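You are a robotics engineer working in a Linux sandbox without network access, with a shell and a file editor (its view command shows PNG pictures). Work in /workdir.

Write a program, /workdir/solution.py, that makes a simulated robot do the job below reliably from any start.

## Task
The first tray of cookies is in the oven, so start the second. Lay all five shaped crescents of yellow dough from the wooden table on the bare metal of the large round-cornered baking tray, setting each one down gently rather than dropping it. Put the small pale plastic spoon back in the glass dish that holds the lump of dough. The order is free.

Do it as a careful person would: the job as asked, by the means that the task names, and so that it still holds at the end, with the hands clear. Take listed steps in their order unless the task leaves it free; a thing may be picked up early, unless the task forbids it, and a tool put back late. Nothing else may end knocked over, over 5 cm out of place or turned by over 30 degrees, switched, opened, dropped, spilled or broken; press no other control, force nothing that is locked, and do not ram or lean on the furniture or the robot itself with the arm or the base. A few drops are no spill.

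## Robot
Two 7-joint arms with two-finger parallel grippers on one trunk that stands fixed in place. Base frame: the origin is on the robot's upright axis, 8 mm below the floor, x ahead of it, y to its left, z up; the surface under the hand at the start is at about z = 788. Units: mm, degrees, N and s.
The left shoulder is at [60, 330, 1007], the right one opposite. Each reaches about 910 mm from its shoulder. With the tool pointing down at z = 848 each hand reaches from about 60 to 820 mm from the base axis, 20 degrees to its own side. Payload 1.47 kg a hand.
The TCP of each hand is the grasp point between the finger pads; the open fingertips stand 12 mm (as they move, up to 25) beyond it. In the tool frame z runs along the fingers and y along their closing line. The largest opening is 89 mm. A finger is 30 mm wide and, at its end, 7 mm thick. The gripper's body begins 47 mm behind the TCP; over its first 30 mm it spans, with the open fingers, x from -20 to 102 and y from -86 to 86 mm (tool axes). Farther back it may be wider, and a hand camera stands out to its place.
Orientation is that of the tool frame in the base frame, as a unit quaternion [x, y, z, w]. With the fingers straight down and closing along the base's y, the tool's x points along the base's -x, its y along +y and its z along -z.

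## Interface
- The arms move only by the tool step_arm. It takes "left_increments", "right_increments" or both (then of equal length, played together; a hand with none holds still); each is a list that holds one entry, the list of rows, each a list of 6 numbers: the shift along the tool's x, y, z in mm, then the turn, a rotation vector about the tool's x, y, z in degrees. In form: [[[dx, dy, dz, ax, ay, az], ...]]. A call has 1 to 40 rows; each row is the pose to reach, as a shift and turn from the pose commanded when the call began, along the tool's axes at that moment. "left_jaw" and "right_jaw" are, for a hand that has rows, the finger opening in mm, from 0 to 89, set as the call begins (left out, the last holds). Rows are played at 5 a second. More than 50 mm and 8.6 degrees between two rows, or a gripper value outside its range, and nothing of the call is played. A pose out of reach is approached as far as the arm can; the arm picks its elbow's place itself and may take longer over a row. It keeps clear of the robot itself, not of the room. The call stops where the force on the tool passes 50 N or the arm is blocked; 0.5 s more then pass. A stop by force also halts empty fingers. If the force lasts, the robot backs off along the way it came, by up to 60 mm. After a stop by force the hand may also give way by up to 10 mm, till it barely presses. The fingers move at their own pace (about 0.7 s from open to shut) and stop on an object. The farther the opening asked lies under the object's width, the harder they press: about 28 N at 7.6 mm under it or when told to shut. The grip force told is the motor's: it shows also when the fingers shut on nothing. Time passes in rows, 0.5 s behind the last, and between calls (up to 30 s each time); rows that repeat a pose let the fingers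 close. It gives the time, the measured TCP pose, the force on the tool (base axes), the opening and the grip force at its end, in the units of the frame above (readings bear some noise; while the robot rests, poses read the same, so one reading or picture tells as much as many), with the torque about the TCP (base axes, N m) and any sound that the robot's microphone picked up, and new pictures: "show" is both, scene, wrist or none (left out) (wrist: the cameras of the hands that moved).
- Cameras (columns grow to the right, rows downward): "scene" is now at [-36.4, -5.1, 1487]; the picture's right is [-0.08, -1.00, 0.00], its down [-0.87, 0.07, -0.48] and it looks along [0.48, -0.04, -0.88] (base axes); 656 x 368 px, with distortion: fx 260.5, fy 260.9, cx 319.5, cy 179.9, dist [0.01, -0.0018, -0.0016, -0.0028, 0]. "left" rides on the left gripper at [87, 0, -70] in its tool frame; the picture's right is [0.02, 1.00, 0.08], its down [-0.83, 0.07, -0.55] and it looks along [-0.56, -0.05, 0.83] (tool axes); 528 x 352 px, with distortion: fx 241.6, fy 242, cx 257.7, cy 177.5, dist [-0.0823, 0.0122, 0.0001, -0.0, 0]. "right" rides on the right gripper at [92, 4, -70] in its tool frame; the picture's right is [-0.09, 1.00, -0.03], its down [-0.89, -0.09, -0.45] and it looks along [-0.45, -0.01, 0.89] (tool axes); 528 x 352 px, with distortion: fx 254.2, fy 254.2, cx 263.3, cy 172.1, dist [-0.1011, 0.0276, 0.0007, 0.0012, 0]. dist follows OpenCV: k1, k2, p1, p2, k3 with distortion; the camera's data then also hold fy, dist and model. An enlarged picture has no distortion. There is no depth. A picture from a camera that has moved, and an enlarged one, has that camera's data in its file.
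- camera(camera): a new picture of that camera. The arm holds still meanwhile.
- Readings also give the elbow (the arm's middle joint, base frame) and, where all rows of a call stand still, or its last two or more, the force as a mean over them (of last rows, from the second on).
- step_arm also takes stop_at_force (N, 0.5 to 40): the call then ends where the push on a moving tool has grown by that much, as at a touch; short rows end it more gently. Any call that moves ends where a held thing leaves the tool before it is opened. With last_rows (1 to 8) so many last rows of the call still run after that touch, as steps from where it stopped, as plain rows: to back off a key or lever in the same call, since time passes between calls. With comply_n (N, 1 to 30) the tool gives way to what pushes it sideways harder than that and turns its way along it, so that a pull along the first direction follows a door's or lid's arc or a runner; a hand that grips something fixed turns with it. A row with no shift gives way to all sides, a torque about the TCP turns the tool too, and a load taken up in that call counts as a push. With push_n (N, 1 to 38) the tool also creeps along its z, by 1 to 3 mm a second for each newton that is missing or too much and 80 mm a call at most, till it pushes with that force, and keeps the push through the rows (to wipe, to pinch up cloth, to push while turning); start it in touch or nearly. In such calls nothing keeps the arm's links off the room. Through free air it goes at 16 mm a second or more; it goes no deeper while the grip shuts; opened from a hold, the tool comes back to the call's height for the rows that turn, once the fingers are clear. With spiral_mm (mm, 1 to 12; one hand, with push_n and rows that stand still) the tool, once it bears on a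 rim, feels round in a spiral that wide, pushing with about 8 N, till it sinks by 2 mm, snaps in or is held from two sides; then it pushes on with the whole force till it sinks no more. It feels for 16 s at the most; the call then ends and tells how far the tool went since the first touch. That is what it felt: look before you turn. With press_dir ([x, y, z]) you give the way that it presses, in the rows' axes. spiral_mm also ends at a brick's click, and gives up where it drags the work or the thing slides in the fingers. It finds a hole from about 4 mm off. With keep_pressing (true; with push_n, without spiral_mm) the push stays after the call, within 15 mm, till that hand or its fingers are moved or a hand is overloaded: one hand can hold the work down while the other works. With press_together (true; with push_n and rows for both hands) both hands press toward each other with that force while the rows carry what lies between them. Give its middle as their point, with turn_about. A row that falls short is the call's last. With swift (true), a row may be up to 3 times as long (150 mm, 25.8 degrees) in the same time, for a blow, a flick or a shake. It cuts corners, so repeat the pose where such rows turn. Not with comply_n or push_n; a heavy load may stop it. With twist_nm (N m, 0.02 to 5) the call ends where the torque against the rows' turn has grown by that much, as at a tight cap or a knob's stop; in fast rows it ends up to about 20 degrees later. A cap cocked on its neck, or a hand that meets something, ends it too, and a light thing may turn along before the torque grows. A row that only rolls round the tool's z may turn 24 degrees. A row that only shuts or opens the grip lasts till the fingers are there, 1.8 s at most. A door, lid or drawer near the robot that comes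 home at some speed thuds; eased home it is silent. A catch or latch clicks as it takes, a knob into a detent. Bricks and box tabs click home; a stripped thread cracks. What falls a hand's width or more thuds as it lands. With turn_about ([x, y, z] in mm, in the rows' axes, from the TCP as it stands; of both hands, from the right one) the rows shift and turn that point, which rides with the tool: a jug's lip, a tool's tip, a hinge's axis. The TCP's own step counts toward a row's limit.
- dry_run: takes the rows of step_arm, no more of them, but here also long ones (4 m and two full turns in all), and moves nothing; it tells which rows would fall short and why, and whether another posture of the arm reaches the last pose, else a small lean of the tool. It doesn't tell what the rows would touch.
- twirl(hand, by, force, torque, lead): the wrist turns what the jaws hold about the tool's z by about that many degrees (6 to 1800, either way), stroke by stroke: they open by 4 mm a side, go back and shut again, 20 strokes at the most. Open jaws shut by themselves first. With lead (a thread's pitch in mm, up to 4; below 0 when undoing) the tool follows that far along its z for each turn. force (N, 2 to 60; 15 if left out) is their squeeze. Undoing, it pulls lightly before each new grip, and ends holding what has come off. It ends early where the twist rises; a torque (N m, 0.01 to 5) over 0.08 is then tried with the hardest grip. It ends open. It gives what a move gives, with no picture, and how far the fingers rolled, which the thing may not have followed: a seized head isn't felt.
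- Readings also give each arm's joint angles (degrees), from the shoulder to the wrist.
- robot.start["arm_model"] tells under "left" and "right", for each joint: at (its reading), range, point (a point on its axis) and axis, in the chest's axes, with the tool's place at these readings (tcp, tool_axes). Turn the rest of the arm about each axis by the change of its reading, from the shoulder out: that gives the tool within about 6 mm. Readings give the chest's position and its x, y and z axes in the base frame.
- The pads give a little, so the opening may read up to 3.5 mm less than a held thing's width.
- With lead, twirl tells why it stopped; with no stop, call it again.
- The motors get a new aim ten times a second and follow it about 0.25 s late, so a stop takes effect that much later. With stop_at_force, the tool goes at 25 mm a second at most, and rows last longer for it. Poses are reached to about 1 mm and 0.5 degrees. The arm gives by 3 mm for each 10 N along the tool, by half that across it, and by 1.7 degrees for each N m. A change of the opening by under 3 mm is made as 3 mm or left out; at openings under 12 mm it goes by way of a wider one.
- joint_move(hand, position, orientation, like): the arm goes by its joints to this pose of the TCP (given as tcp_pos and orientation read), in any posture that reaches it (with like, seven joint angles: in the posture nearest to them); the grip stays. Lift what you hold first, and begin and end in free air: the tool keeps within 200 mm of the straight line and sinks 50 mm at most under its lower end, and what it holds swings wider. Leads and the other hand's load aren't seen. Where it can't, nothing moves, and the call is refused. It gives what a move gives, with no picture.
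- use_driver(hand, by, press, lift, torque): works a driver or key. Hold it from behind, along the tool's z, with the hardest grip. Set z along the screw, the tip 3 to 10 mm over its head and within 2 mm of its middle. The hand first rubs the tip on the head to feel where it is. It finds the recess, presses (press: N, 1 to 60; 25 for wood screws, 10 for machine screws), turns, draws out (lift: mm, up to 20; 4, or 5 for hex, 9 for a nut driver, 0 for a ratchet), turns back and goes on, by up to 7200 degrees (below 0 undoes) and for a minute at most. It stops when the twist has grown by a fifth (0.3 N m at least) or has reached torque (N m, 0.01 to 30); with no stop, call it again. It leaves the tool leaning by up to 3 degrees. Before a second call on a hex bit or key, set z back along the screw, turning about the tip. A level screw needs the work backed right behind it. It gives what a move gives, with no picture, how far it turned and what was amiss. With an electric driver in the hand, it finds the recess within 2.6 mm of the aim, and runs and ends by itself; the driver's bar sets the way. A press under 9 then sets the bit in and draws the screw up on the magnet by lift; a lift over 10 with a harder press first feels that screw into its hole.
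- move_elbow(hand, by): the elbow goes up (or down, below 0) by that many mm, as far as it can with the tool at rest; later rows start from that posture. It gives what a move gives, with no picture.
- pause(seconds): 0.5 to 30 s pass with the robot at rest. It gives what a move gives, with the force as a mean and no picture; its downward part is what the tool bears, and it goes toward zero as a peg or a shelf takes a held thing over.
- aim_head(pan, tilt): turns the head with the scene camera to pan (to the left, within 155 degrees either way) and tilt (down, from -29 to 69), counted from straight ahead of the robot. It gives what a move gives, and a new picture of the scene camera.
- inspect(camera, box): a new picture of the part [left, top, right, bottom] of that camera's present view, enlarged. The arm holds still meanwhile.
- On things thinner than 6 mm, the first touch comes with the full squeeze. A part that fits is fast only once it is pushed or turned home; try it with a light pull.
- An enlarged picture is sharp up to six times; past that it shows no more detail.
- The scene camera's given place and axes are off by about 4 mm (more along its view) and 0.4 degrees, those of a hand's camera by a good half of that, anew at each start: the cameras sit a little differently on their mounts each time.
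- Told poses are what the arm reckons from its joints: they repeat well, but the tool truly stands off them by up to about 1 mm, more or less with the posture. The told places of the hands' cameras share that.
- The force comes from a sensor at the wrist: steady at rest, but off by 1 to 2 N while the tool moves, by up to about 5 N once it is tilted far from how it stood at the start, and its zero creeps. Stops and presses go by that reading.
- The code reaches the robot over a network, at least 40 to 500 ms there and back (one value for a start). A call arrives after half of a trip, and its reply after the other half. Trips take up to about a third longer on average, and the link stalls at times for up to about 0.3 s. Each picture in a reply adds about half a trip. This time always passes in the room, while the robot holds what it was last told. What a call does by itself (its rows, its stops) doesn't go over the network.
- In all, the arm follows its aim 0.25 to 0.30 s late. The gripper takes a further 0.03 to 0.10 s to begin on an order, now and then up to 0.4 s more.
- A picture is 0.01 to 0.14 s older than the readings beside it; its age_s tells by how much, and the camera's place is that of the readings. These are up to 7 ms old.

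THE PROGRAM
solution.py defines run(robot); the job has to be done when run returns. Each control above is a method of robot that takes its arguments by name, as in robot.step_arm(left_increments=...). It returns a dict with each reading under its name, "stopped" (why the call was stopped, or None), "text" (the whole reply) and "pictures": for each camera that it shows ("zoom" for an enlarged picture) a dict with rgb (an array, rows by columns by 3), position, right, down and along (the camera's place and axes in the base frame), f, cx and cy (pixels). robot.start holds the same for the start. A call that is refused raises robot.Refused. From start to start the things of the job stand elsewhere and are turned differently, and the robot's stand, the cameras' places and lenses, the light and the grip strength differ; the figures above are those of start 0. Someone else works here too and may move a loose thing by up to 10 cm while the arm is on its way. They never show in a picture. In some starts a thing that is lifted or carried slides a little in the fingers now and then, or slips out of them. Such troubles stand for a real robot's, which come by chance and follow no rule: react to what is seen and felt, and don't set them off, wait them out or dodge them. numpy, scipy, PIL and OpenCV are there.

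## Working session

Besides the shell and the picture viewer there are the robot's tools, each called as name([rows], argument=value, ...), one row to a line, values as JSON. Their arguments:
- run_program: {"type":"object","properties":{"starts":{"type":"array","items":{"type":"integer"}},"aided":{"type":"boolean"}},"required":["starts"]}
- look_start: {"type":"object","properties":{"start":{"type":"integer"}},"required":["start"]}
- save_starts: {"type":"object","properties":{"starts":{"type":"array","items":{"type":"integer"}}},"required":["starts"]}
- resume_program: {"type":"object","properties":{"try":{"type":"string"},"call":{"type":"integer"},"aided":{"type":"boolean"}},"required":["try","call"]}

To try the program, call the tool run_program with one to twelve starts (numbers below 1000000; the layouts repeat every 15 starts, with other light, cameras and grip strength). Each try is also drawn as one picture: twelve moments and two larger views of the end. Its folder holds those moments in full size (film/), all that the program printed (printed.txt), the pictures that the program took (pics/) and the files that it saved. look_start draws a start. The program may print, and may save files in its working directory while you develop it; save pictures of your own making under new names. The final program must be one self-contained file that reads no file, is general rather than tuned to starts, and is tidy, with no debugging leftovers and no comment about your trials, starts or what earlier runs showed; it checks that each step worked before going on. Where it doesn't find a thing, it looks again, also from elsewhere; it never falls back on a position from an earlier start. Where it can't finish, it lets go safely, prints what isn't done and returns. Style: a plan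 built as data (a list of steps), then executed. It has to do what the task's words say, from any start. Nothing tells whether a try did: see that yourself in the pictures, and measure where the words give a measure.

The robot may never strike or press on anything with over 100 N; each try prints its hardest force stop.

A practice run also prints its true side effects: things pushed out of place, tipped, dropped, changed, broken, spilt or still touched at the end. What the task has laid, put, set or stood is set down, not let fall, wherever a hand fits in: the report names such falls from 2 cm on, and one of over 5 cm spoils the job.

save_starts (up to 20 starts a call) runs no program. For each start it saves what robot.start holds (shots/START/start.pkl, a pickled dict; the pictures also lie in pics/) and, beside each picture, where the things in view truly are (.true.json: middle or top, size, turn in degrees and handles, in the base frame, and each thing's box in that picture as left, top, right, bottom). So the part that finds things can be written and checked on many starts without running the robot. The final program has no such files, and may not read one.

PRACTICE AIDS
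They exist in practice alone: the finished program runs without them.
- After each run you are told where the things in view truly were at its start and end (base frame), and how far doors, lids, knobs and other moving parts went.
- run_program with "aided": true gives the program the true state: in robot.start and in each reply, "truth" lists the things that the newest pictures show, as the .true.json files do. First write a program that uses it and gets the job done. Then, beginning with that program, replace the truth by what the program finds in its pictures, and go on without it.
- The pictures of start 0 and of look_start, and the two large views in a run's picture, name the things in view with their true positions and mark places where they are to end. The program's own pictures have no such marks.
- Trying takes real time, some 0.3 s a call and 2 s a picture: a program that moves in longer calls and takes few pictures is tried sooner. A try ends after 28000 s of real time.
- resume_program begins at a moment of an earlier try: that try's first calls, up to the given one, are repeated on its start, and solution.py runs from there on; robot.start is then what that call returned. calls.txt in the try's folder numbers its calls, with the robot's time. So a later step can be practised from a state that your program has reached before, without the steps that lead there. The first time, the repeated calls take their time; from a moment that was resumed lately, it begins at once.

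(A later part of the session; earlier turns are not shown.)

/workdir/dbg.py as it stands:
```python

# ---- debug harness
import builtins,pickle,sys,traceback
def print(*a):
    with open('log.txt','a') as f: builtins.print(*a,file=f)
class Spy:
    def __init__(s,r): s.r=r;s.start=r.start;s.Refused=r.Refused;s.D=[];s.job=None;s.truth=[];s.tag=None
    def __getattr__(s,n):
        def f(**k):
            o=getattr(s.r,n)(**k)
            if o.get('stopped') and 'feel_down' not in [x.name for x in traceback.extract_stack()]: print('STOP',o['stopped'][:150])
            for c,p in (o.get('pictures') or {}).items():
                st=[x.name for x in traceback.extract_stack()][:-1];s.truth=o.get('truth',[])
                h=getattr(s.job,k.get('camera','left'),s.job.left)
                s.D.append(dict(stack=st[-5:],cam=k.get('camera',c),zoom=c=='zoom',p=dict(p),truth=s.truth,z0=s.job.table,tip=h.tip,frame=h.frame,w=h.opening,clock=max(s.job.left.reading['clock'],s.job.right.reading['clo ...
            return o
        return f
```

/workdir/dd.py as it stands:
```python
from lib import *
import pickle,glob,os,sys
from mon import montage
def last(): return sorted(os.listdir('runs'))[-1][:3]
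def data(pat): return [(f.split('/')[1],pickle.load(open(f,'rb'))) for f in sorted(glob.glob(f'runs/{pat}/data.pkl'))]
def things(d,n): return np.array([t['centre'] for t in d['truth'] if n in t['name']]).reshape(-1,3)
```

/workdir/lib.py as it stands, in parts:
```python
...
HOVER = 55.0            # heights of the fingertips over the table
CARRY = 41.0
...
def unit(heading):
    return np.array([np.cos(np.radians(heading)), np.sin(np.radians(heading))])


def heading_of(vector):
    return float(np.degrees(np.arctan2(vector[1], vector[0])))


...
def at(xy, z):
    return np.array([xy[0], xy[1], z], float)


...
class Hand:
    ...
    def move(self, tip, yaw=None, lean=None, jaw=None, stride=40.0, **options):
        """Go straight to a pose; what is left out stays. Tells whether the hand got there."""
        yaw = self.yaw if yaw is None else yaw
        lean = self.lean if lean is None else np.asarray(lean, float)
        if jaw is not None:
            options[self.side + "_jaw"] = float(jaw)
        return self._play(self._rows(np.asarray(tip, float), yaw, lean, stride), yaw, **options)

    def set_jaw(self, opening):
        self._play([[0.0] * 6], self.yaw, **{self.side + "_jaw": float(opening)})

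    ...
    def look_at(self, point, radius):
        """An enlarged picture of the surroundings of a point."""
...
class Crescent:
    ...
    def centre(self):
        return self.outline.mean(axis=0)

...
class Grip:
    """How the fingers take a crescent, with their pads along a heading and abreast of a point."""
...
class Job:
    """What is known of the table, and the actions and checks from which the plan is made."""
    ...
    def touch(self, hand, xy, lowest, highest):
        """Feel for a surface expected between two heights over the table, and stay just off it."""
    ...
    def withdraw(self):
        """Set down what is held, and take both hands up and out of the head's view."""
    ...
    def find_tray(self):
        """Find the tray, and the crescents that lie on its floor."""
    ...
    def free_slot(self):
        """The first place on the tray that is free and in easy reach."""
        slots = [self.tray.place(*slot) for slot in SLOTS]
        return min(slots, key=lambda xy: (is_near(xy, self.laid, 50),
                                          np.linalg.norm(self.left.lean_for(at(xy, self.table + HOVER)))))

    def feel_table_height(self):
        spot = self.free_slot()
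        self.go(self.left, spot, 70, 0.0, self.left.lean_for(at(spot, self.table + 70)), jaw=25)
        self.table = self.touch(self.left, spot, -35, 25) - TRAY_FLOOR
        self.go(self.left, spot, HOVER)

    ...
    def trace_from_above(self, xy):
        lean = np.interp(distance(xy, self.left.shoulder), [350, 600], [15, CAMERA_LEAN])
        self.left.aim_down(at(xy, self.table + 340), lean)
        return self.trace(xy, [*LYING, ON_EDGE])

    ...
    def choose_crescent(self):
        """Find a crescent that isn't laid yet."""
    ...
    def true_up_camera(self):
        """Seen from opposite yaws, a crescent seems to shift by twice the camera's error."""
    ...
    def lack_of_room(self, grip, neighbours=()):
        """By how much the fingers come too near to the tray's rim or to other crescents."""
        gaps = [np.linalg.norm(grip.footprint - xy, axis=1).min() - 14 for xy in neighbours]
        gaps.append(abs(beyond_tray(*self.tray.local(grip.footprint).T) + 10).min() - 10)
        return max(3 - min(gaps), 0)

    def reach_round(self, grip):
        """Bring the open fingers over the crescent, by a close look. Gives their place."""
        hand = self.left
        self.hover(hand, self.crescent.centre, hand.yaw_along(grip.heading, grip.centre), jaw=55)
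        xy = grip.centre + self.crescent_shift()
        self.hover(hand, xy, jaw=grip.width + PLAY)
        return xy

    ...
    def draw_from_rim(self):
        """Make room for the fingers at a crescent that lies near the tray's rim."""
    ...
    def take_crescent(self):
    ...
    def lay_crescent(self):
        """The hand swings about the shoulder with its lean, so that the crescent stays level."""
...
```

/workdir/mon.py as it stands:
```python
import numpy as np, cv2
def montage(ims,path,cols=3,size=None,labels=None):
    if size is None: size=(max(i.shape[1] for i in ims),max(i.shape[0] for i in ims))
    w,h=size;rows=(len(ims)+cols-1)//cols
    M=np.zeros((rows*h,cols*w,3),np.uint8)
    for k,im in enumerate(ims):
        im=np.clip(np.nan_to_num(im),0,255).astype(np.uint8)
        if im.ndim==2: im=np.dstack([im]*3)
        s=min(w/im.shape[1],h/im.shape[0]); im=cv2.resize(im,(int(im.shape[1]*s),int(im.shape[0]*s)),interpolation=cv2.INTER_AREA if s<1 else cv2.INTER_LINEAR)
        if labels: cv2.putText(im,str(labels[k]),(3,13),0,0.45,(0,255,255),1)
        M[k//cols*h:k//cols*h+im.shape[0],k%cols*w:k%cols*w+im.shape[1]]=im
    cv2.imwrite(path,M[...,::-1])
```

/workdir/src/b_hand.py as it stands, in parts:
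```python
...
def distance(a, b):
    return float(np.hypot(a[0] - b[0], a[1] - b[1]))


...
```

run_program(starts=[16,17,19,21], aided=true)

```text
start 16: the program ran to its end; ended at 300 s after 176 calls; force stops 0; side effects: none; picture: runs/018_start16/film.png
truly, at the start (base frame, mm): dough crescent middle [576.0, 409.0, 785.0]; round-cornered baking tray middle [613.0, 21.0, 794.0], turned 98.0 degrees; dough crescent middle [528.0, 388.0, 785.0]; dough crescent middle [455.0, 261.0, 785.0]; dough crescent middle [710.0, 428.0, 785.0]; dough crescent middle [472.0, 375.0, 785.0]; plastic spoon middle [416.0, -414.0, 781.0], turned -32.0 degrees; glass dish middle [748.0, -378.0, 801.0], turned 77.0 degrees
truly, at the end (base frame, mm): dough crescent middle [506.0, 64.0, 788.0]; round-cornered baking tray middle [613.0, 21.0, 794.0], turned 98.0 degrees; dough crescent middle [702.0, 93.0, 788.0]; dough crescent middle [649.0, 71.0, 788.0]; dough crescent middle [441.0, 55.0, 788.0]; dough crescent middle [573.0, 76.0, 788.0]; plastic spoon middle [416.0, -414.0, 781.0], turned -32.0 degrees; glass dish middle [748.0, -378.0, 801.0], turned 77.0 degrees; mixer speed slider middle [731.0, -609.0, 933.0], slid to 0.0 (shut 0.0, open 24.0); hand mixer middle [703.0, -615.0, 854.0], turned -80.0 degrees; dough bit middle [731.0, -399.0, 788.0]; dough lump middle [748.0, -353.0, 799.0]; dough bit middle [763.0, -410.0, 789.0]
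truly, parts that move: mixer speed slider slides from 0 (shut) to 24 (open) mm: 0 at the start, 0 to 0 on the way, 0 at the end

start 17: the program ran to its end; ended at 290 s after 210 calls; force stops 0; side effects: none; picture: runs/018_start17/film.png
truly, at the start (base frame, mm): dough crescent middle [322.0, 303.0, 791.0]; round-cornered baking tray middle [551.0, -17.0, 801.0], turned -81.0 degrees; dough crescent middle [476.0, 212.0, 791.0]; dough crescent middle [631.0, 282.0, 791.0]; dough crescent middle [719.0, 345.0, 791.0]; dough crescent middle [295.0, 243.0, 791.0]; plastic spoon middle [316.0, -455.0, 788.0], turned -91.0 degrees; glass dish middle [541.0, -422.0, 807.0], turned -80.0 degrees
truly, at the end (base frame, mm): dough crescent middle [376.0, 16.0, 795.0]; round-cornered baking tray middle [551.0, -17.0, 801.0], turned -81.0 degrees; dough crescent middle [636.0, 56.0, 794.0]; dough crescent middle [567.0, 41.0, 798.0]; dough crescent middle [496.0, 38.0, 798.0]; dough crescent middle [444.0, 31.0, 794.0]; plastic spoon middle [316.0, -455.0, 788.0], turned -91.0 degrees; glass dish middle [541.0, -422.0, 807.0], turned -80.0 degrees; mixer speed slider middle [695.0, -664.0, 940.0], slid to 0.0 (shut 0.0, open 24.0); dough lump middle [551.0, -445.0, 805.0]; dough bit middle [515.0, -398.0, 796.0]; dough bit middle [549.0, -396.0, 795.0]; hand mixer middle [667.0, -670.0, 861.0], turned -80.0 degrees
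truly, parts that move: mixer speed slider slides from 0 (shut) to 24 (open) mm: 0 at the start, 0 to 0 on the way, 0 at the end

start 19: the program ran to its end; ended at 407 s after 243 calls; force stops 0; side effects: none; picture: runs/018_start19/film.png
truly, at the start (base frame, mm): dough crescent middle [536.0, 338.0, 778.0]; round-cornered baking tray middle [467.0, -20.0, 788.0], turned -84.0 degrees; dough crescent middle [659.0, 301.0, 778.0]; dough crescent middle [602.0, 314.0, 778.0]; dough crescent middle [437.0, 321.0, 778.0]; dough crescent middle [264.0, 331.0, 778.0]; plastic spoon middle [221.0, -521.0, 775.0], turned 69.0 degrees; glass dish middle [549.0, -471.0, 794.0], turned -124.0 degrees
truly, at the end (base frame, mm): dough crescent middle [423.0, 38.0, 781.0]; round-cornered baking tray middle [467.0, -20.0, 788.0], turned -84.0 degrees; dough crescent middle [488.0, 45.0, 781.0]; dough crescent middle [361.0, 28.0, 781.0]; dough crescent middle [552.0, 50.0, 781.0]; dough crescent middle [299.0, 41.0, 781.0]; plastic spoon middle [221.0, -521.0, 775.0], turned 69.0 degrees; glass dish middle [549.0, -471.0, 794.0], turned -124.0 degrees; mixer speed slider middle [610.0, -704.0, 927.0], slid to 0.0 (shut 0.0, open 24.0); dough lump middle [540.0, -494.0, 792.0]; dough bit middle [547.0, -436.0, 783.0]; dough bit middle [573.0, -458.0, 782.0]; hand mixer middle [581.0, -706.0, 848.0], turned -88.0 degrees
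truly, parts that move: mixer speed slider slides from 0 (shut) to 24 (open) mm: 0 at the start, 0 to 0 on the way, 0 at the end

start 21: the program ran to its end; ended at 290 s after 176 calls; force stops 0; side effects: none; picture: runs/018_start21/film.png
truly, at the start (base frame, mm): dough crescent middle [278.0, 282.0, 788.0]; round-cornered baking tray middle [567.0, -32.0, 797.0], turned -95.0 degrees; dough crescent middle [414.0, 237.0, 788.0]; dough crescent middle [763.0, 222.0, 788.0]; dough crescent middle [808.0, 346.0, 788.0]; dough crescent middle [347.0, 229.0, 788.0]; plastic spoon middle [413.0, -561.0, 784.0], turned 29.0 degrees; glass dish middle [658.0, -446.0, 804.0], turned -14.0 degrees; dough bit middle [638.0, -429.0, 791.0]; dough bit middle [626.0, -461.0, 792.0]; dough lump middle [683.0, -447.0, 802.0]
truly, at the end (base frame, mm): dough crescent middle [609.0, 24.0, 791.0]; round-cornered baking tray middle [567.0, -32.0, 797.0], turned -95.0 degrees; dough crescent middle [677.0, 17.0, 791.0]; dough crescent middle [415.0, 43.0, 791.0]; dough crescent middle [483.0, 37.0, 791.0]; dough crescent middle [531.0, 38.0, 792.0]; plastic spoon middle [413.0, -561.0, 784.0], turned 29.0 degrees; glass dish middle [658.0, -446.0, 804.0], turned -14.0 degrees; mixer speed slider middle [634.0, -689.0, 936.0], slid to 0.0 (shut 0.0, open 24.0); dough bit middle [626.0, -461.0, 792.0]; dough bit middle [638.0, -429.0, 791.0]; dough lump middle [683.0, -447.0, 802.0]; hand mixer middle [605.0, -691.0, 857.0], turned -88.0 degrees
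truly, parts that move: mixer speed slider slides from 0 (shut) to 24 (open) mm: 0 at the start, 0 to 0 on the way, 0 at the end
```

```bash
cd /workdir && cat > t8.py <<'E'
from dd import *
ims=[];lab=[]
for n,D in data((sys.argv[1] if len(sys.argv)>1 else last())+'*'):
    for d in D:
        if d['tag']:
            T=things(d,'crescent');z=T[np.argmin([distance(t,d['tip']) for t in T])][2]-d['z0'] if len(T) else np.nan
            ims.append(d['p']['rgb']);lab.append(f'{n[9:]} {d["tag"]} {d["w"]} z{z:.0f}')
montage(ims[:80],'v/m0.png',8,size=(210,140),labels=lab)
E
python t8.py
```

```text
(no output)
```

View /workdir/v/m0.png

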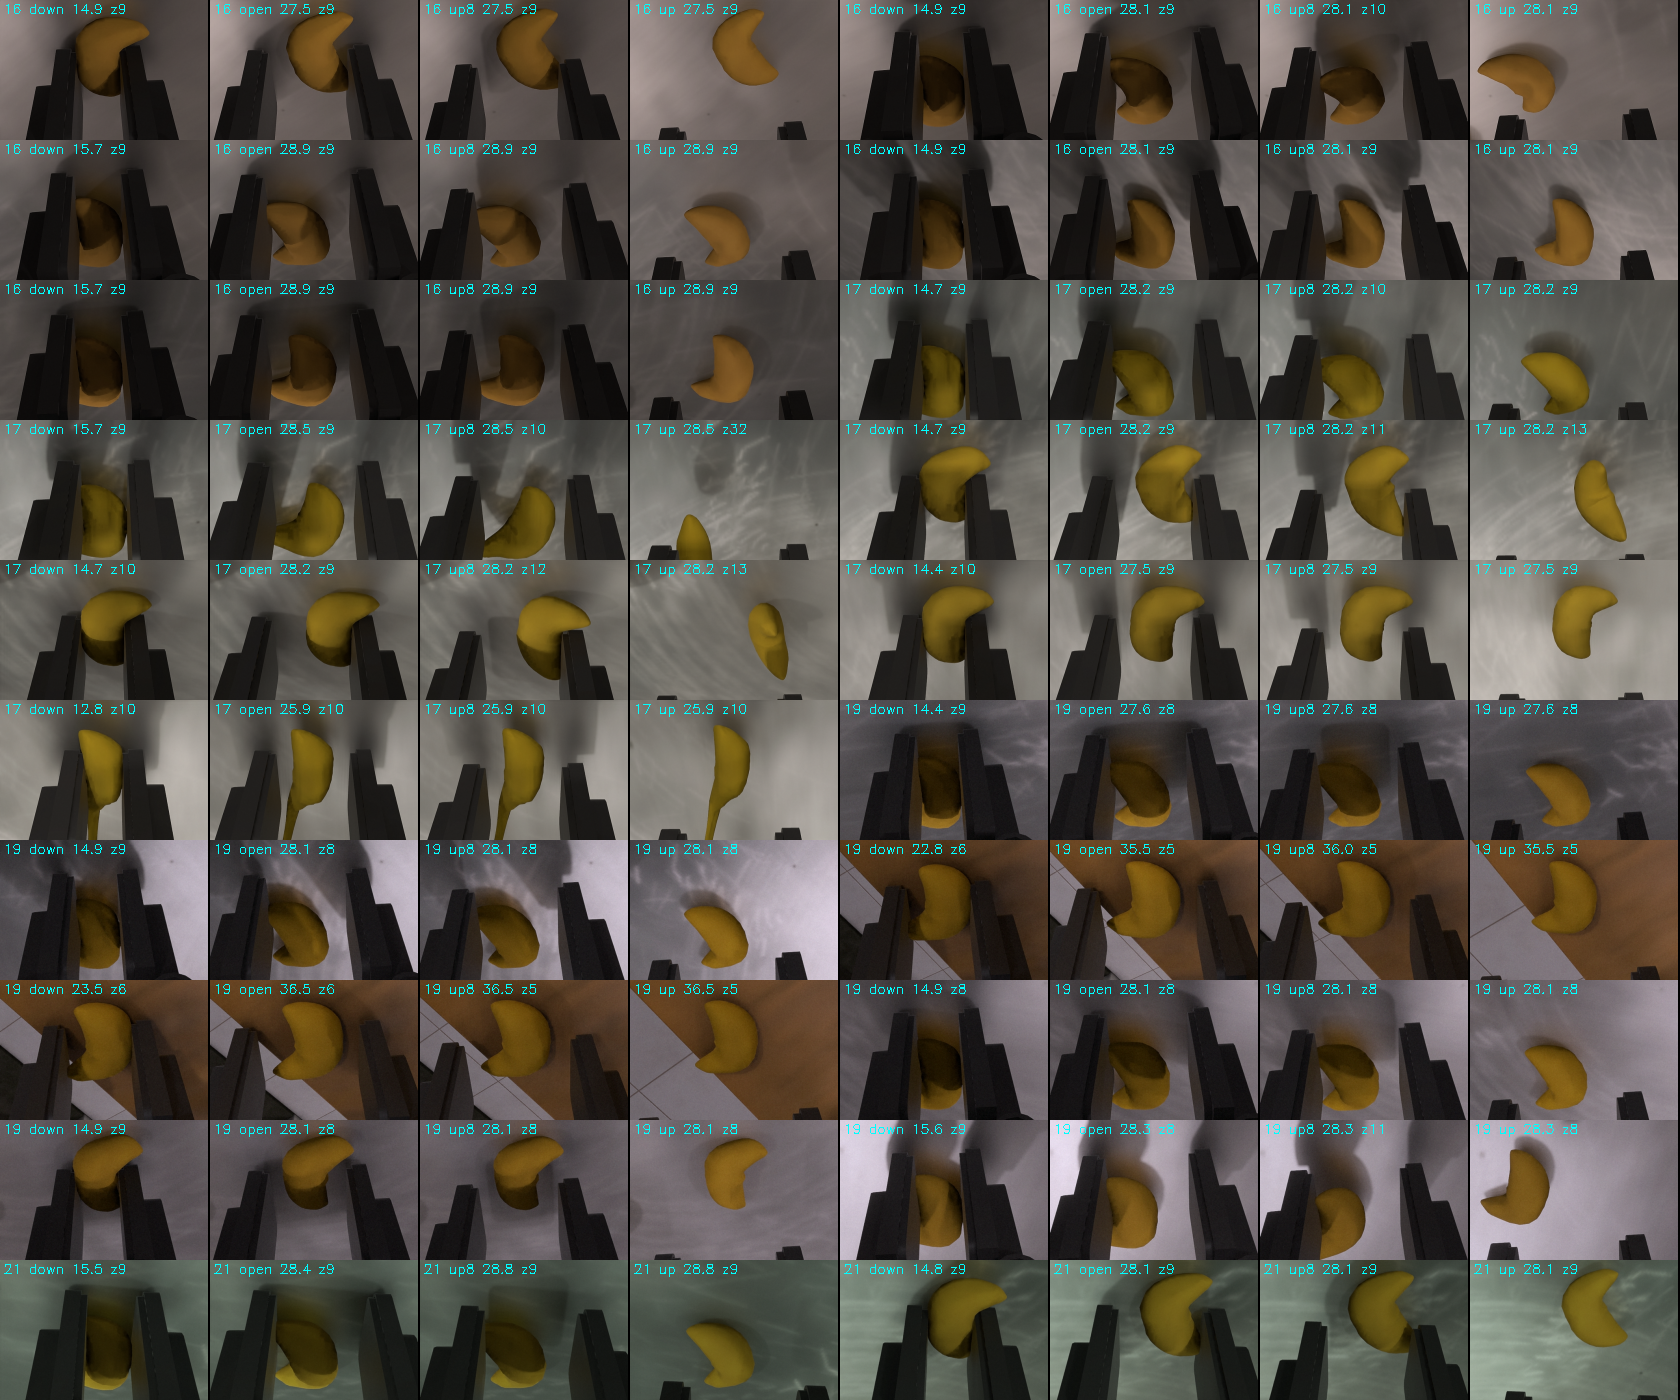

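```bash
cd /workdir && ls ex*.py runs | tr '\n' ' '; for r in 002 003 004 005 006 007 008 009 010 013 014; do f=$(ls -d runs/${r}* | head -1); echo "== $f"; (cat $f/log.txt 2>/dev/null || cat $f/printed.txt) | head -7 | cut -c1-170; done; grep -v -e feel_table runs/018_start19/log.txt | cut -c1-150
```

```text
ex1.py ex10.py ex2.py ex3.py ex4.py ex5.py ex6.py ex7.py ex8.py ex9.py exlib.py exvis.py  runs: 002_start0 003_start1 003_start12 003_start13 003_start18 003_start2 003_start4 003_start6 003_start9 006_start0 006_start1 006_start2 007_start0 007_start1 007_start2 007_start3 008_start0 009_start0 009_start1 009_start2 009_start3 009_start4 009_start5 010_start0 010_start1 010_start2 010_start3 010_start4 010_start5 011_start15 011_start21 011_start23 012_start15 012_start20 012_start22 012_start23 012_start24 012_start30 012_start35 012_start43 012_start55 012_start58 013_start15 013_start20 013_start21 013_start22 013_start23 013_start24 014_start21 014_start22 015_start21 015_start22 015_start24 016_start0 016_start15 016_start7 017_start15 017_start16 017_start17 017_start18 017_start19 017_start20 017_start21 017_start22 018_start16 018_start17 018_start19 018_start21 == runs/002_start0
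<class 'list'>
right t 5.7 -> [ 450. -450. 1088.] 0 30 jaw None | err [-0.3 -0.6  0.6] [ 0.1 -0.1  0. ] F [-0.1, -0.8, 0.3] w 88.8 0.1 j7 -18.0 None
rs right (352, 528, 3) {'f': 254.2, 'cx': 263.3, 'cy': 172.1, 'fy': 254.2, 'dist': array([-0.1011,  0.0276,  0.0007,  0.0012,  0.    ])}
clock: 5.7
left_tcp_pos: [382.8, 259.7, 1095.4]
left_orientation: [-0.001, 1.0, 0.0, -0.001]
left_wrist_force: [-0.1, 0.0, -0.1]
== runs/003_start1
right t 5.8 -> [ 512.4 -446.5 1156. ] 0 30 jaw None | err [-0.7  0.1  0.4] [ 0.1 -0.  -0.1] F [0.1, 0.2, -0.1] w 88.9 0.0 j7 -15.7 None
left t 12.0 -> [ 517.4  247.6 1155.4] 0 30 jaw None | err [-0.3 -0.2  0.2] [ 0.   0.1 -0.1] F [0.1, -0.4, -0.1] w 88.9 0.0 j7 3.3 None
left t 16.4 -> [ 537.4   -2.4 1175.4] 0 30 jaw None | err [ 0.1 -0.2 -0.3] [-0.   0.2  0.1] F [0.1, 0.0, -0.3] w 88.9 0.1 j7 51.7 None
left t 20.4 -> [ 677.4  369.8 1005.4] 0 30 jaw None | err [-0.3 -2.1  1. ] [-0.   0.1  0.1] F [0.1, 0.2, -0.1] w 88.9 0.0 j7 2.3 None
left t 24.1 -> [ 477.4  369.8 1005.4] 0 30 jaw None | err [0.3 0.1 0.7] [-0.   0.1  0.1] F [0.1, 0.1, 0.1] w 88.9 0.1 j7 -29.6 None
left t 27.1 -> [ 277.4  369.8 1005.4] 0 30 jaw None | err [ 1.4 -0.8 -0.3] [-0.  -0.   0.1] F [0.2, 0.1, -0.2] w 88.9 0.0 j7 -32.1 None
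left t 30.5 -> [533.4 406.6 875.4] 0 30 jaw None | err [ 0.  -0.6 -0.1] [-0.1  0.3  0.1] F [-0.3, 0.0, 0.0] w 88.9 0.1 j7 -39.6 None
== 
== 
== runs/006_start0
0 sq 1 g 23.2 (22.1, 0.0, 1.5, array([ 0.1, -0.6, 26.5])) held [] before 23.2 34.5 570 after 7.8 11.3 44 err [-0.3  1.7] z 28.8
0 sq 2 g 23.0 (20.7, 0.1, 1.5, array([-0.4,  0.6, 27.1])) held [] before 23.0 33.9 566 after 4.8 13.3 42 err [0.9 1.4] z 28.8
0 sq 3 g 22.8 (20.0, 0.0, 1.5, array([-1.1,  0.3, 27. ])) held [] before 22.8 33.0 546 after 6.8 11.3 42 err [ 3.3 -0.1] z 28.5
0 sq 4 g 23.3 (18.9, 0.0, 1.6, array([-0.1,  0.2, 26.5])) held [array([ -0.1,   1.1, -21.6])] before 23.3 34.1 571 after 22.0 33.1 523 err [2.2 1.2] z 28.9
0 sq 5.5 g 24.6 (18.9, 0.1, 1.5, array([ 0. ,  0.7, 27.6])) held [array([  0.8,   0.9, -22.6])] before 23.8 35.0 557 after 20.6 32.0 493 err [1.7 1.2] z 28.9
== runs/007_start0
[-11.0, 338.0, 1296.0] [8.8, -23.9, 2.9, 124.3, -5.9, 50.4, 14.2] -0.035592820196883146 [29.97212433 -0.04408696]
[-9.9, 338.0, 1296.1] [8.9, -23.9, 2.8, 124.2, -5.9, 50.4, 14.1] head pan, tilt: [-4.4, 61.3]
[-13.1, -354.9, 1294.9] [6.1, -24.2, -18.9, 118.4, -1.0, 55.4, -13.0] 360.0355927878006 [29.97211083  0.07886432]
[-13.0, -355.1, 1294.1] [6.1, -24.3, -18.9, 118.5, -1.1, 55.4, -13.1] head pan, tilt: [-4.4, 61.3]
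cal [ 9.57719521e-01 -1.60041591e+00 -1.95994422e-16] [-0.52268956  0.08424357] [ 6.33893127e-01 -1.85302828e+00 -2.26930515e-16]
0 sq 4.5 g 23.3 18.9 held [[[-0.0, 0.0, -5.0]], [[-1.0, 0.0, -5.0]], [[-1.0, 0.0, -3.0]]] before 23.3 34.4 571 after 12.2 30.7 265 err [0.8 0.2] z -0.2 3.2
0 sq 5.5 g 23.1 17.9 held [[[-0.0, -1.0, -5.0]], [[0.0, -1.0, -4.0]], [[1.0, -0.0, -6.0]]] before 23.1 33.9 566 after 9.2 52.8 245 err [-0.7  0.1] z -0.1 3.3
== runs/008_start0
cal [ 8.12571421e-01 -1.33606669e+00 -1.63620979e-16] [-0.55132884  0.33715513] [ 8.07117743e-01 -1.68258100e+00 -2.06056744e-16]
710 0.0 every row is in reach
710 -1.5 every row is in reach
710 -3.0 every row is in reach
720 1.4999999999999998 every row is in reach
720 -2.220446049250313e-16 every row is in reach
720 -1.5000000000000002 left hand would fall short: row 6 (row 6: the arm is stretched; short by 5.0 mm and 0.0 degrees; no clear posture reaches the last pose from here;
== runs/009_start0
0 90 6 g 32.2 26.0 held [-3, 0, -5] [-2, 1, -4] [-3, 0, -4] 26.0 33.1 -> 26.8 32.3 rel [0. 0. 0.] [0. 0. 0.] h 13.0
0 90 7 g 32.3 24.8 held [-1, 1, -5] [-1, 0, -5] [-1, 0, -4] 26.0 33.3 -> 5.5 18.0 rel [0. 8. 0.] [ 0. 22.  7.] h 27.0
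0 90 8 g 31.4 23.2 held [-2, -1, -4] [-2, -1, -4] [-3, -1, -2] 26.0 31.9 -> 23.9 30.7 rel [1. 0. 0.] [1. 0. 0.] h 13.0
0 90 9 g 32.3 23.2 held [-2, 0, -6] [-3, 0, -6] [-2, 0, -6] 26.2 33.2 -> 24.0 31.5 rel [ 0.  0. -1.] [ 0.  0. -1.] h 14.0
0 90 10 g 32.3 22.1 held [-1, 1, -6] [0, 0, -5] [-1, 0, -5] 25.7 33.6 -> 23.5 31.2 rel [ 0.  2. -1.] [ 0.  2. -1.] h 14.0
== runs/010_start0
0 18 2 13 g 18.8 16.8 held [-13, -1, -4] [-11, -2, -4] [-12, -2, -2] 24.1 34.2 -> 22.6 34.0 rel [ 0. -1.  0.] [ 0. -1.  0.] h 13.0
0 18 2.5 13 g 18.3 16.1 held [-12, -2, -4] [-12, -1, -4] [-12, -1, -5] 23.7 34.3 -> 21.3 33.6 rel [1. 2. 0.] [1. 3. 0.] h 13.0
0 18 3 13 g 19.7 16.3 held [-14, -1, 38] [59, -4, 35] [59, -4, 51] 23.4 33.3 -> 8.2 11.5 rel [0. 0. 0.] [0. 0. 0.] h 13.0
0 18 3.5 13 g 18.6 14.7 held [-14, -2, -5] [-13, -2, -5] [-13, -2, -5] 23.8 34.3 -> 20.5 33.6 rel [0. 2. 0.] [-1.  2.  0.] h 13.0
0 18 4 13 g 19.7 15.6 held [-14, -2, -4] [-13, -1, -3] [-13, -2, -5] 23.6 33.6 -> 24.8 34.0 rel [ 1. -5.  0.] [ 1. -6.  0.] h 13.0
== runs/013_start15
cal [ 0.4 -1.3 -0. ] tray [4. 4.]
TROUBLE the left hand didn't get to [710.  71.] r0 room 18 gap 0.5 sq 4.0 g 17.4 limb 17 lean 0 13.7 [751.0, 257.0, 794.0] 13.0 [708.  76. 829.]
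[175.4, -74.8, -103.4, 48.3, -69.5, 90.4, 22.6] [349.1, 302.0, 1071.9] ]
left joints allow a turn about the tool's z of: [200.0, -150.0]
chest position: [0.2, 0.0, 1007.0]
chest axes: [[1.0, 0.0001, 0.0], [-0.0001, 1.0, 0.0], [0.0, 0.0, 1.0]]
head pan, tilt: [-8.0, 54.9]
== runs/014_start21
  [34] choose_crescent  c=[440.8 323.5] s=0.99
  [45] true_up_camera  err=[ 0.7 -1.7 -0. ]
  [55] choose_crescent  c=[440.2 321.9] s=0.99
  [71] take_crescent  w=17.9 open=14.4 lean=0
  [101] choose_crescent  c=[659.9 302. ] s=0.99
  [121] take_crescent  w=17.7 open=14.9 lean=0
  [150] choose_crescent  c=[538.3 340. ] s=0.99
lay crescent 3 on the tray: the crescent has stayed on the table
  [195] choose_crescent  c=[539.3 340.4] s=0.99
lay crescent 3 on the tray: the crescent has stayed on the table
  [241] choose_crescent  c=[539.8 341.4] s=0.99
  [257] take_crescent  w=18.1 open=14.9 lean=0
  [286] choose_crescent  c=[600.4 313.5] s=0.99
  [306] take_crescent  w=17.6 open=14.9 lean=0
  [358] choose_crescent  c=[262.8 332.1] s=0.98
  [374] take_crescent  w=18.2 open=15.6 lean=0
All done.ls: cannot access 'runs/004*': No such file or directory
cat: /printed.txt: No such file or directory
ls: cannot access 'runs/005*': No such file or directory
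cat: /printed.txt: No such file or directory
```

```bash
cd /workdir && cat ex5.py | cut -c1-220; for f in runs/009*; do echo "== $f"; (cat $f/log.txt 2>/dev/null || cat $f/printed.txt) | cut -c1-140; done
```

```text
def run(robot):
    L=Hand(robot,'left');R=Hand(robot,'right')
    T=robot.start['truth']
    get=lambda n:[t for t in T if n in t['name']]
    tray=get('tray')[0]; z0=tray['foot_top_z'][0]
    side={607:0,613:15,551:0,558:10}[int(tray['centre'][0])]
    R.look_down(at([560,-450],z0+480));L.look_down(at([560,250],z0+450))
    D=[]
    def look(xy,yaw,z):
        L.move(at(xy,z0+55),yaw,[0,0],55)
        p=L.look_at(at(xy,z0+6),40);D.append(ortho(p,xy,z,32,.25)[0])
        return outline(p,xy,z)
    c=np.array(get('crescent')[1]['centre'][:2])
    a,b,m=[look(c,y,z0+6)[0].mean(0) for y in(-90,90,0)];D.clear()
    L.camera_error=tool_axes(90,[0,0]).T@at((b-a)/2,0);print('cal',L.camera_error,(a+b)/2-c,tool_axes(0,[0,0]).T@at(m-(a+b)/2,0))
    if 1:
        for r in (710,720,750,790):
            tip=at(L.shoulder[:2]+r*unit(-10),z0);l=L.lean_for(tip)
            for k in (0,1.5,3):
                o=robot.dry_run(left_increments=[L._rows(tip,0,l-k*unit(-10),45)]);print(r,np.linalg.norm(l)-k,o['text'][-250:])
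        print(list(o))
    def held():
        o=robot.camera(camera='left');return [np.round(L.frame.T@(t['centre']-L.tip),0).tolist() for t in o['truth'] if 'cres' in t['name'] and t['centre'][2]>z0+20]
    for k,(c,sq) in enumerate(zip(get('crescent'),(4.5,5.5,5.5,7.5))):
        xy=c['centre'][:2]
        P,yaw,w,l,A=look(xy,0,z0+6);D.pop();xy=P.mean(0)
        P,_,w,l,A=look(xy,yaw,z0+6)
        M=axes(yaw);Q=P@M;g=np.ptp(Q[:,1]);xy=M@((Q.min(0)+Q.max(0))/2)
        d=unit(yaw+90);d=d*np.sign(d[0]);lean=side*d;s=np.sin(np.radians(side))
        L.move(at(xy,z0+25),lean=lean,jaw=g+8,stride=15)
        z=L.feel_down(xy,z0-4)
        L.move(at(xy,z+.8))
        if side:
            L.move(at(xy,z+.8-4*s),jaw=g);
        L.set_jaw(g-sq);w1=L.opening
        L.move(at(xy,z0+44),stride=10);h=[held()]
        X=[tray['centre'][0]+100-70*k,tray['centre'][1]+60]
        L.move(at(X,z0+44),90,[0,0],stride=25)
        R.move(at(X,z0+70)-[0,230,0],-90,[0,15])
        L.move(at(X,z0+12),stride=10)
        zz=L.feel_down(X,z0-3)
        L.move(at(X,zz+.8))
        def snap(): D.append(R.look_at(at(X,z0+10),28)['rgb'])
        snap();D.append(L.look_at(L.tip,24)['rgb'])
        L.set_jaw(w1+4);snap()
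        L.set_jaw(w1+8);snap()
        L.set_jaw(w1+14);snap();D.append(L.look_at(L.tip,24)['rgb'])
        L.move(at(X,zz+16),stride=3);snap()
        L.move(at(X,zz+60),stride=10)
    L.look_down(at([560,250],z0+450))
    E=[];R.look_down(at([560,-450],z0+480))
    o=robot.camera(camera='right');T=o['truth']+T
    s=get('spoon')[0];xy=np.array(s['centre'][:2]);dish=np.array(get('glass')[0]['centre'][:2]);lump=np.array(get('lump')[0]['centre'][:2])
    R.move(at(xy,z0+60),R.yaw_along(s['yaw'],xy),[0,0],30);R.move(at(xy,z0+10),stride=15)
    z=R.feel_down(xy,z0-4);R.move(at(xy,z+.8));R.set_jaw(4);print('spoon',z-z0,R.opening,R.reading['right_grasp_force'])
    R.move(at(xy,z0+58),stride=12);E.append(R.look());print(R.opening,R.reading['right_grasp_force'])
    u=heading_of(dish-lump);X=dish+45*unit(u)
    R.move(at(X,z0+58),R.yaw_along(u+90,X),R.lean_for(at(X,z0+58)),stride=25);E.append(R.look())
    z=R.feel_down(X,z0);print('touch',z-z0,R.opening,R.reading['right_wrist_force']);E.append(R.look())
    print([t for t in robot.camera(camera='right')['truth'] if 'spoon' in t['name']])
    R.set_jaw(20);R.move(at(X,z0+80),stride=10);E.append(R.look())
    R.look_down(at(dish-[30,0],z0+380));E.append(R.look_at(at(dish,z0+30),130))
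    print([t for t in robot.camera(camera='right')['truth'] if 'spoon' in t['name'] or 'hand mixer' in t['name']])
    pickle.dump((D,E),open('data.pkl','wb'))
== runs/009_start0
0 90 6 g 32.2 26.0 held [-3, 0, -5] [-2, 1, -4] [-3, 0, -4] 26.0 33.1 -> 26.8 32.3 rel [0. 0. 0.] [0. 0. 0.] h 13.0
0 90 7 g 32.3 24.8 held [-1, 1, -5] [-1, 0, -5] [-1, 0, -4] 26.0 33.3 -> 5.5 18.0 rel [0. 8. 0.] [ 0. 22.  7.] h 27.0
0 90 8 g 31.4 23.2 held [-2, -1, -4] [-2, -1, -4] [-3, -1, -2] 26.0 31.9 -> 23.9 30.7 rel [1. 0. 0.] [1. 0. 0.] h 13.0
0 90 9 g 32.3 23.2 held [-2, 0, -6] [-3, 0, -6] [-2, 0, -6] 26.2 33.2 -> 24.0 31.5 rel [ 0.  0. -1.] [ 0.  0. -1.] h 14.0
0 90 10 g 32.3 22.1 held [-1, 1, -6] [0, 0, -5] [-1, 0, -5] 25.7 33.6 -> 23.5 31.2 rel [ 0.  2. -1.] [ 0.  2. -1.] h 14.0
== runs/009_start1
1 90 6 1 g 31.7 24.9 held [0, 0, -5] [1, 0, -4] [0, 1, -6] 25.6 32.5 -> 26.0 31.7 rel [1. 0. 0.] [1. 0. 0.] h 13.0
1 90 7 1 g 31.8 24.0 held [-1, 1, -5] [-1, 0, -5] [-1, 0, -6] 25.8 32.8 -> 25.0 31.9 rel [1. 1. 0.] [1. 1. 0.] h 14.0
1 90 8 1 g 31.0 22.4 held [-2, 0, -4] [-3, 0, -3] [-2, -1, -4] 25.5 31.1 -> 23.2 30.5 rel [1. 0. 0.] [1. 0. 0.] h 14.0
1 90 9 1 g 31.9 22.4 held [-2, 1, -5] [-3, 0, -5] [-2, 0, -5] 25.8 32.9 -> 24.3 31.6 rel [ 0.  2. -1.] [ 0.  2. -1.] h 14.0
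1 90 10 1 g 31.6 20.5 held [1, -1, -6] [2, 0, -5] [1, -1, -5] 22.6 31.6 -> 22.0 28.5 rel [-1.  0. -1.] [-1.  0. -1.] h 14.0
== runs/009_start2
2 105 6 g 32.7 26.8 held [0, 1, -4] [0, 0, -4] [0, 0, -4] 22.7 32.9 -> 10.0 37.1 rel [ 0. -7.  1.] [  0. -18.   9.] h 28.0
2 105 7 g 31.6 22.0 held [0, 0, -5] [0, -1, -6] [1, 0, -5] 22.9 31.9 -> 15.0 32.8 rel [ 0. -9.  0.] [ -2. -28.   1.] h 15.0
2 105 8 g 31.1 23.2 held [-1, -1, -4] [-1, -1, -4] [-1, 0, -4] 25.5 31.2 -> 25.2 30.6 rel [0. 0. 0.] [0. 0. 0.] h 13.0
2 105 9 g 31.3 22.3 held [1, 0, -6] [1, 0, -5] [1, 0, -5] 22.7 31.9 -> 23.6 28.3 rel [0. 0. 0.] [0. 0. 0.] h 13.0
2 105 10 g 31.2 21.2 held [-2, 0, -6] [-2, -1, -5] [-3, 1, -5] 25.5 32.4 -> 23.7 31.9 rel [0. 0. 0.] [0. 0. 0.] h 14.0
== runs/009_start3
3 75 6 g 32.0 25.9 held [1, -2, 1] [-163, -103, 35] [-163, -103, 51] 22.6 32.6 -> 32.8 71.9 rel [0. 0. 0.] [0. 0. 0.] h 13.0
3 75 7 g 32.1 24.8 held [2, -1, -5] [3, -2, -3] [3, -1, -5] 23.0 33.0 -> 22.6 31.8 rel [0. 0. 0.] [0. 0. 0.] h 13.0
3 75 8 g 30.8 23.2 held [2, -1, -4] [1, -1, -4] [1, -1, -4] 22.1 32.2 -> 23.1 28.9 rel [0. 0. 0.] [0. 0. 0.] h 13.0
3 75 9 g 32.5 23.2 held [-2, 1, -4] [-3, 1, -4] [-2, 1, -5] 26.2 34.2 -> 24.0 33.3 rel [0. 0. 0.] [0. 0. 0.] h 13.0
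3 75 10 g 31.9 22.1 held [-1, 1, -5] [-3, 0, -5] [-2, 0, -5] 26.0 34.1 -> 23.6 33.2 rel [ 1. -1.  0.] [ 1. -1.  0.] h 13.0
== runs/009_start4
4 18 3.5 13 g 18.1 14.7 held [-12, -1, -5] [-13, -2, -6] [-12, -2, -4] 23.3 34.2 -> 21.0 33.7 rel [0. 2. 0.] [0. 2. 0.] h 13.0
4 18 4.5 13 g 18.1 14.1 held [-12, -2, -4] [-12, -1, -5] [-12, -1, -4] 23.6 34.0 -> 21.7 34.8 rel [ 0.  0. -1.] [ 0.  0. -1.] h 13.0
4 18 5 13 g 18.8 14.1 held [13, 1, -5] [11, 1, -4] [11, 1, -5] 22.1 32.4 -> 19.2 32.5 rel [ 0.  0. -1.] [ 0.  0. -1.] h 13.0
4 18 5.5 13 g 18.7 13.1 held [-12, -1, -5] [-13, 0, -6] [-13, -1, -5] 23.8 34.2 -> 22.1 34.7 rel [ 1. -3. -1.] [ 1. -3. -1.] h 13.0
4 18 6.5 13 g 18.4 9.6 held [-12, -1, -5] [-12, 0, -4] [-12, -1, -5] 23.9 33.9 -> 16.2 39.5 rel [1. 4. 0.] [1. 4. 0.] h 15.0
== runs/009_start5
Traceback (most recent call last):
  File "solution.py", line 250, in run
    P2,_,w2,l2,A2=look(X,0,z0+9)
                  ~~~~^^^^^^^^^^
  File "solution.py", line 219, in look
    return outline(p,xy,z)
  File "solution.py", line 202, in outline
    P=X[l==1+np.argmax(st[1:,4])]
             ~~~~~~~~~^^^^^^^^^^
ValueError: attempt to get argmax of an empty sequence
```

```bash
cd /workdir && cat > ex11.py <<'E'

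VARS=[(a,e,s) for a in (68,78,88) for e in (7,-1.5) for s in (8,)]
def run(robot):
    robot=Spy(robot);J=robot.job=Job(robot);L=J.left
    def tru(tag):
        robot.tag=tag;L.look_at(P,36);robot.tag=None
        T=np.array([t['centre'] for t in robot.truth if 'cres' in t['name']]).reshape(-1,3)
        return T[np.argmin(np.linalg.norm(T-P,axis=1))] if len(T) else np.full(3,np.nan)
    try:
        J.withdraw();J.find_tray();J.feel_table_height();J.choose_crescent();J.true_up_camera()
        n=int(J.tray.centre[0]+J.table*10)
        for k in range(5):
            J.withdraw();J.find_tray();J.choose_crescent();slot=J.free_slot()
            for rep in range(3):
              try:
                n+=1;a,e,sq=VARS[(n+k)%len(VARS)]
                if rep: J.crescent=J.trace_from_above(c2[:2])
                c=J.crescent
                if c is None or c.on_edge: print('lost');break
                long,notch,short=c.hollow;ch=heading_of(long-short);sg=np.sign((long-notch)@unit(ch+90));h=ch+sg*a
                top=min(long@unit(h),short@unit(h)) if e>0 else long@unit(h)
                pt=c.centre+(top+e-15-c.centre@unit(h))*unit(h)
                g=Grip(c,pt,h)
                if J.lack_of_room(g)>2: print('noroom');J.draw_from_rim();J.take_crescent();J.lay_crescent();break
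                xy=J.reach_round(g);J.touch(L,xy,-5,18);L.set_jaw(g.width-sq);w=L.opening
                L.move(at(xy,J.table+CARRY),stride=8)
                if rep: L.move(at(xy-[0,100],J.table+CARRY),stride=25)
                x2=slot+g.centre-c.centre
                L.move(at(x2,J.table+CARRY),stride=25);P=at(slot,J.table+CARRY+6);c0=tru(None)
                held=c0[2]>J.table+35
                if not held: print('R',a,e,sq,f'rep{rep} g {g.width:.1f} {w} NOTHELD');break
                J.touch(L,x2,-3,12);P=at(slot,J.table+9);c0=tru('down');L.set_jaw(g.width+8);c1=tru('open')
                L.move(L.tip+[0,0,8],stride=5);c8=tru('up8')
                L.move(at(L.tip,J.table+HOVER),stride=5);c2=tru('up')
                print('R',a,e,sq,f'rep{rep} g {g.width:.1f} {w} open {distance(c0,c1):.0f} up8 {c8[2]-c1[2]:.0f} up {distance(c1,c2):.0f} z {c2[2]-J.table:.0f}')
              except Trouble as t: print(t);break
    except Exception: print(traceback.format_exc()[-600:])
    pickle.dump([d for d in robot.D if d['tag'] or 'trace_from_above' in d['stack']],open('data.pkl','wb'))
E
cat lib.py dbg.py ex11.py > solution.py
```

```text
(no output)
```

run_program(starts=[16,17,19,21,2], aided=true)

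```text
start 16: the program ran to its end; ended at 504 s after 279 calls; force stops 0; side effects: none; picture: runs/019_start16/film.png
truly, at the start (base frame, mm): dough crescent middle [576.0, 409.0, 785.0]; round-cornered baking tray middle [613.0, 21.0, 794.0], turned 98.0 degrees; dough crescent middle [528.0, 388.0, 785.0]; dough crescent middle [455.0, 261.0, 785.0]; dough crescent middle [710.0, 428.0, 785.0]; dough crescent middle [472.0, 375.0, 785.0]; plastic spoon middle [416.0, -414.0, 781.0], turned -32.0 degrees; glass dish middle [748.0, -378.0, 801.0], turned 77.0 degrees
truly, at the end (base frame, mm): dough crescent middle [567.0, 72.0, 788.0]; round-cornered baking tray middle [613.0, 21.0, 794.0], turned 98.0 degrees; dough crescent middle [639.0, 180.0, 790.0]; dough crescent middle [700.0, 93.0, 788.0]; dough crescent middle [508.0, 66.0, 788.0]; dough crescent middle [638.0, 84.0, 788.0]; plastic spoon middle [416.0, -414.0, 781.0], turned -32.0 degrees; glass dish middle [748.0, -378.0, 801.0], turned 77.0 degrees; mixer speed slider middle [731.0, -609.0, 933.0], slid to 0.0 (shut 0.0, open 24.0); hand mixer middle [703.0, -615.0, 854.0], turned -80.0 degrees; dough bit middle [731.0, -399.0, 788.0]; dough lump middle [748.0, -353.0, 799.0]; dough bit middle [763.0, -410.0, 789.0]
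truly, parts that move: mixer speed slider slides from 0 (shut) to 24 (open) mm: 0 at the start, 0 to 0 on the way, 0 at the end

start 17: the program ran to its end; ended at 552 s after 356 calls; force stops 0; side effects: none; picture: runs/019_start17/film.png
truly, at the start (base frame, mm): dough crescent middle [322.0, 303.0, 791.0]; round-cornered baking tray middle [551.0, -17.0, 801.0], turned -81.0 degrees; dough crescent middle [476.0, 212.0, 791.0]; dough crescent middle [631.0, 282.0, 791.0]; dough crescent middle [719.0, 345.0, 791.0]; dough crescent middle [295.0, 243.0, 791.0]; plastic spoon middle [316.0, -455.0, 788.0], turned -91.0 degrees; glass dish middle [541.0, -422.0, 807.0], turned -80.0 degrees
truly, at the end (base frame, mm): dough crescent middle [573.0, 41.0, 795.0]; round-cornered baking tray middle [551.0, -17.0, 801.0], turned -81.0 degrees; dough crescent middle [631.0, 54.0, 795.0]; dough crescent middle [508.0, 38.0, 795.0]; dough crescent middle [392.0, 17.0, 798.0]; dough crescent middle [434.0, 19.0, 795.0]; plastic spoon middle [316.0, -455.0, 788.0], turned -91.0 degrees; glass dish middle [541.0, -422.0, 807.0], turned -80.0 degrees; mixer speed slider middle [695.0, -664.0, 940.0], slid to 0.0 (shut 0.0, open 24.0); dough lump middle [551.0, -445.0, 805.0]; dough bit middle [515.0, -398.0, 796.0]; dough bit middle [549.0, -396.0, 795.0]; hand mixer middle [667.0, -670.0, 861.0], turned -80.0 degrees
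truly, parts that move: mixer speed slider slides from 0 (shut) to 24 (open) mm: 0 at the start, 0 to 0 on the way, 0 at the end

start 19: the program ran to its end; ended at 483 s after 285 calls; force stops 0; side effects: none; picture: runs/019_start19/film.png
truly, at the start (base frame, mm): dough crescent middle [536.0, 338.0, 778.0]; round-cornered baking tray middle [467.0, -20.0, 788.0], turned -84.0 degrees; dough crescent middle [659.0, 301.0, 778.0]; dough crescent middle [602.0, 314.0, 778.0]; dough crescent middle [437.0, 321.0, 778.0]; dough crescent middle [264.0, 331.0, 778.0]; plastic spoon middle [221.0, -521.0, 775.0], turned 69.0 degrees; glass dish middle [549.0, -471.0, 794.0], turned -124.0 degrees
truly, at the end (base frame, mm): dough crescent middle [486.0, 43.0, 782.0]; round-cornered baking tray middle [467.0, -20.0, 788.0], turned -84.0 degrees; dough crescent middle [581.0, 138.0, 781.0]; dough crescent middle [427.0, 37.0, 781.0]; dough crescent middle [553.0, 50.0, 782.0]; dough crescent middle [361.0, 27.0, 782.0]; plastic spoon middle [221.0, -521.0, 775.0], turned 69.0 degrees; glass dish middle [549.0, -471.0, 794.0], turned -124.0 degrees; mixer speed slider middle [610.0, -704.0, 927.0], slid to 0.0 (shut 0.0, open 24.0); dough lump middle [540.0, -494.0, 792.0]; dough bit middle [547.0, -436.0, 783.0]; dough bit middle [573.0, -458.0, 782.0]; hand mixer middle [581.0, -706.0, 848.0], turned -88.0 degrees
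truly, parts that move: mixer speed slider slides from 0 (shut) to 24 (open) mm: 0 at the start, 0 to 0 on the way, 0 at the end

start 21: the program ran to its end; ended at 419 s after 254 calls; force stops 0; side effects: none; picture: runs/019_start21/film.png
truly, at the start (base frame, mm): dough crescent middle [278.0, 282.0, 788.0]; round-cornered baking tray middle [567.0, -32.0, 797.0], turned -95.0 degrees; dough crescent middle [414.0, 237.0, 788.0]; dough crescent middle [763.0, 222.0, 788.0]; dough crescent middle [808.0, 346.0, 788.0]; dough crescent middle [347.0, 229.0, 788.0]; plastic spoon middle [413.0, -561.0, 784.0], turned 29.0 degrees; glass dish middle [658.0, -446.0, 804.0], turned -14.0 degrees; dough bit middle [638.0, -429.0, 791.0]; dough bit middle [626.0, -461.0, 792.0]; dough lump middle [683.0, -447.0, 802.0]
truly, at the end (base frame, mm): dough crescent middle [611.0, 25.0, 791.0]; round-cornered baking tray middle [567.0, -32.0, 797.0], turned -95.0 degrees; dough crescent middle [676.0, 19.0, 791.0]; dough crescent middle [478.0, 40.0, 791.0]; dough crescent middle [809.0, 346.0, 788.0]; dough crescent middle [545.0, 31.0, 793.0]; plastic spoon middle [413.0, -561.0, 784.0], turned 29.0 degrees; glass dish middle [658.0, -446.0, 804.0], turned -14.0 degrees; mixer speed slider middle [634.0, -689.0, 936.0], slid to 0.0 (shut 0.0, open 24.0); dough bit middle [626.0, -461.0, 792.0]; dough bit middle [638.0, -429.0, 791.0]; dough lump middle [683.0, -447.0, 802.0]; hand mixer middle [605.0, -691.0, 857.0], turned -88.0 degrees
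truly, parts that move: mixer speed slider slides from 0 (shut) to 24 (open) mm: 0 at the start, 0 to 0 on the way, 0 at the end

start 2: the program ran to its end; ended at 424 s after 284 calls; force stops 0; side effects: none; picture: runs/019_start2/film.png
truly, at the start (base frame, mm): dough crescent middle [322.0, 303.0, 791.0]; round-cornered baking tray middle [551.0, -17.0, 801.0], turned -81.0 degrees; dough crescent middle [476.0, 212.0, 791.0]; dough crescent middle [631.0, 282.0, 791.0]; dough crescent middle [719.0, 345.0, 791.0]; dough crescent middle [295.0, 243.0, 791.0]; plastic spoon middle [316.0, -455.0, 788.0], turned -91.0 degrees; glass dish middle [541.0, -422.0, 807.0], turned -80.0 degrees
truly, at the end (base frame, mm): dough crescent middle [573.0, 46.0, 795.0]; round-cornered baking tray middle [551.0, -17.0, 801.0], turned -81.0 degrees; dough crescent middle [630.0, 54.0, 795.0]; dough crescent middle [444.0, 33.0, 794.0]; dough crescent middle [379.0, 17.0, 795.0]; dough crescent middle [507.0, 39.0, 795.0]; plastic spoon middle [316.0, -455.0, 788.0], turned -91.0 degrees; glass dish middle [541.0, -422.0, 807.0], turned -80.0 degrees; dough lump middle [551.0, -445.0, 805.0]; mixer speed slider middle [695.0, -664.0, 940.0], slid to 0.0 (shut 0.0, open 24.0); dough bit middle [515.0, -398.0, 796.0]; dough bit middle [549.0, -396.0, 795.0]; hand mixer middle [667.0, -670.0, 861.0], turned -80.0 degrees
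truly, parts that move: mixer speed slider slides from 0 (shut) to 24 (open) mm: 0 at the start, 0 to 0 on the way, 0 at the end
```

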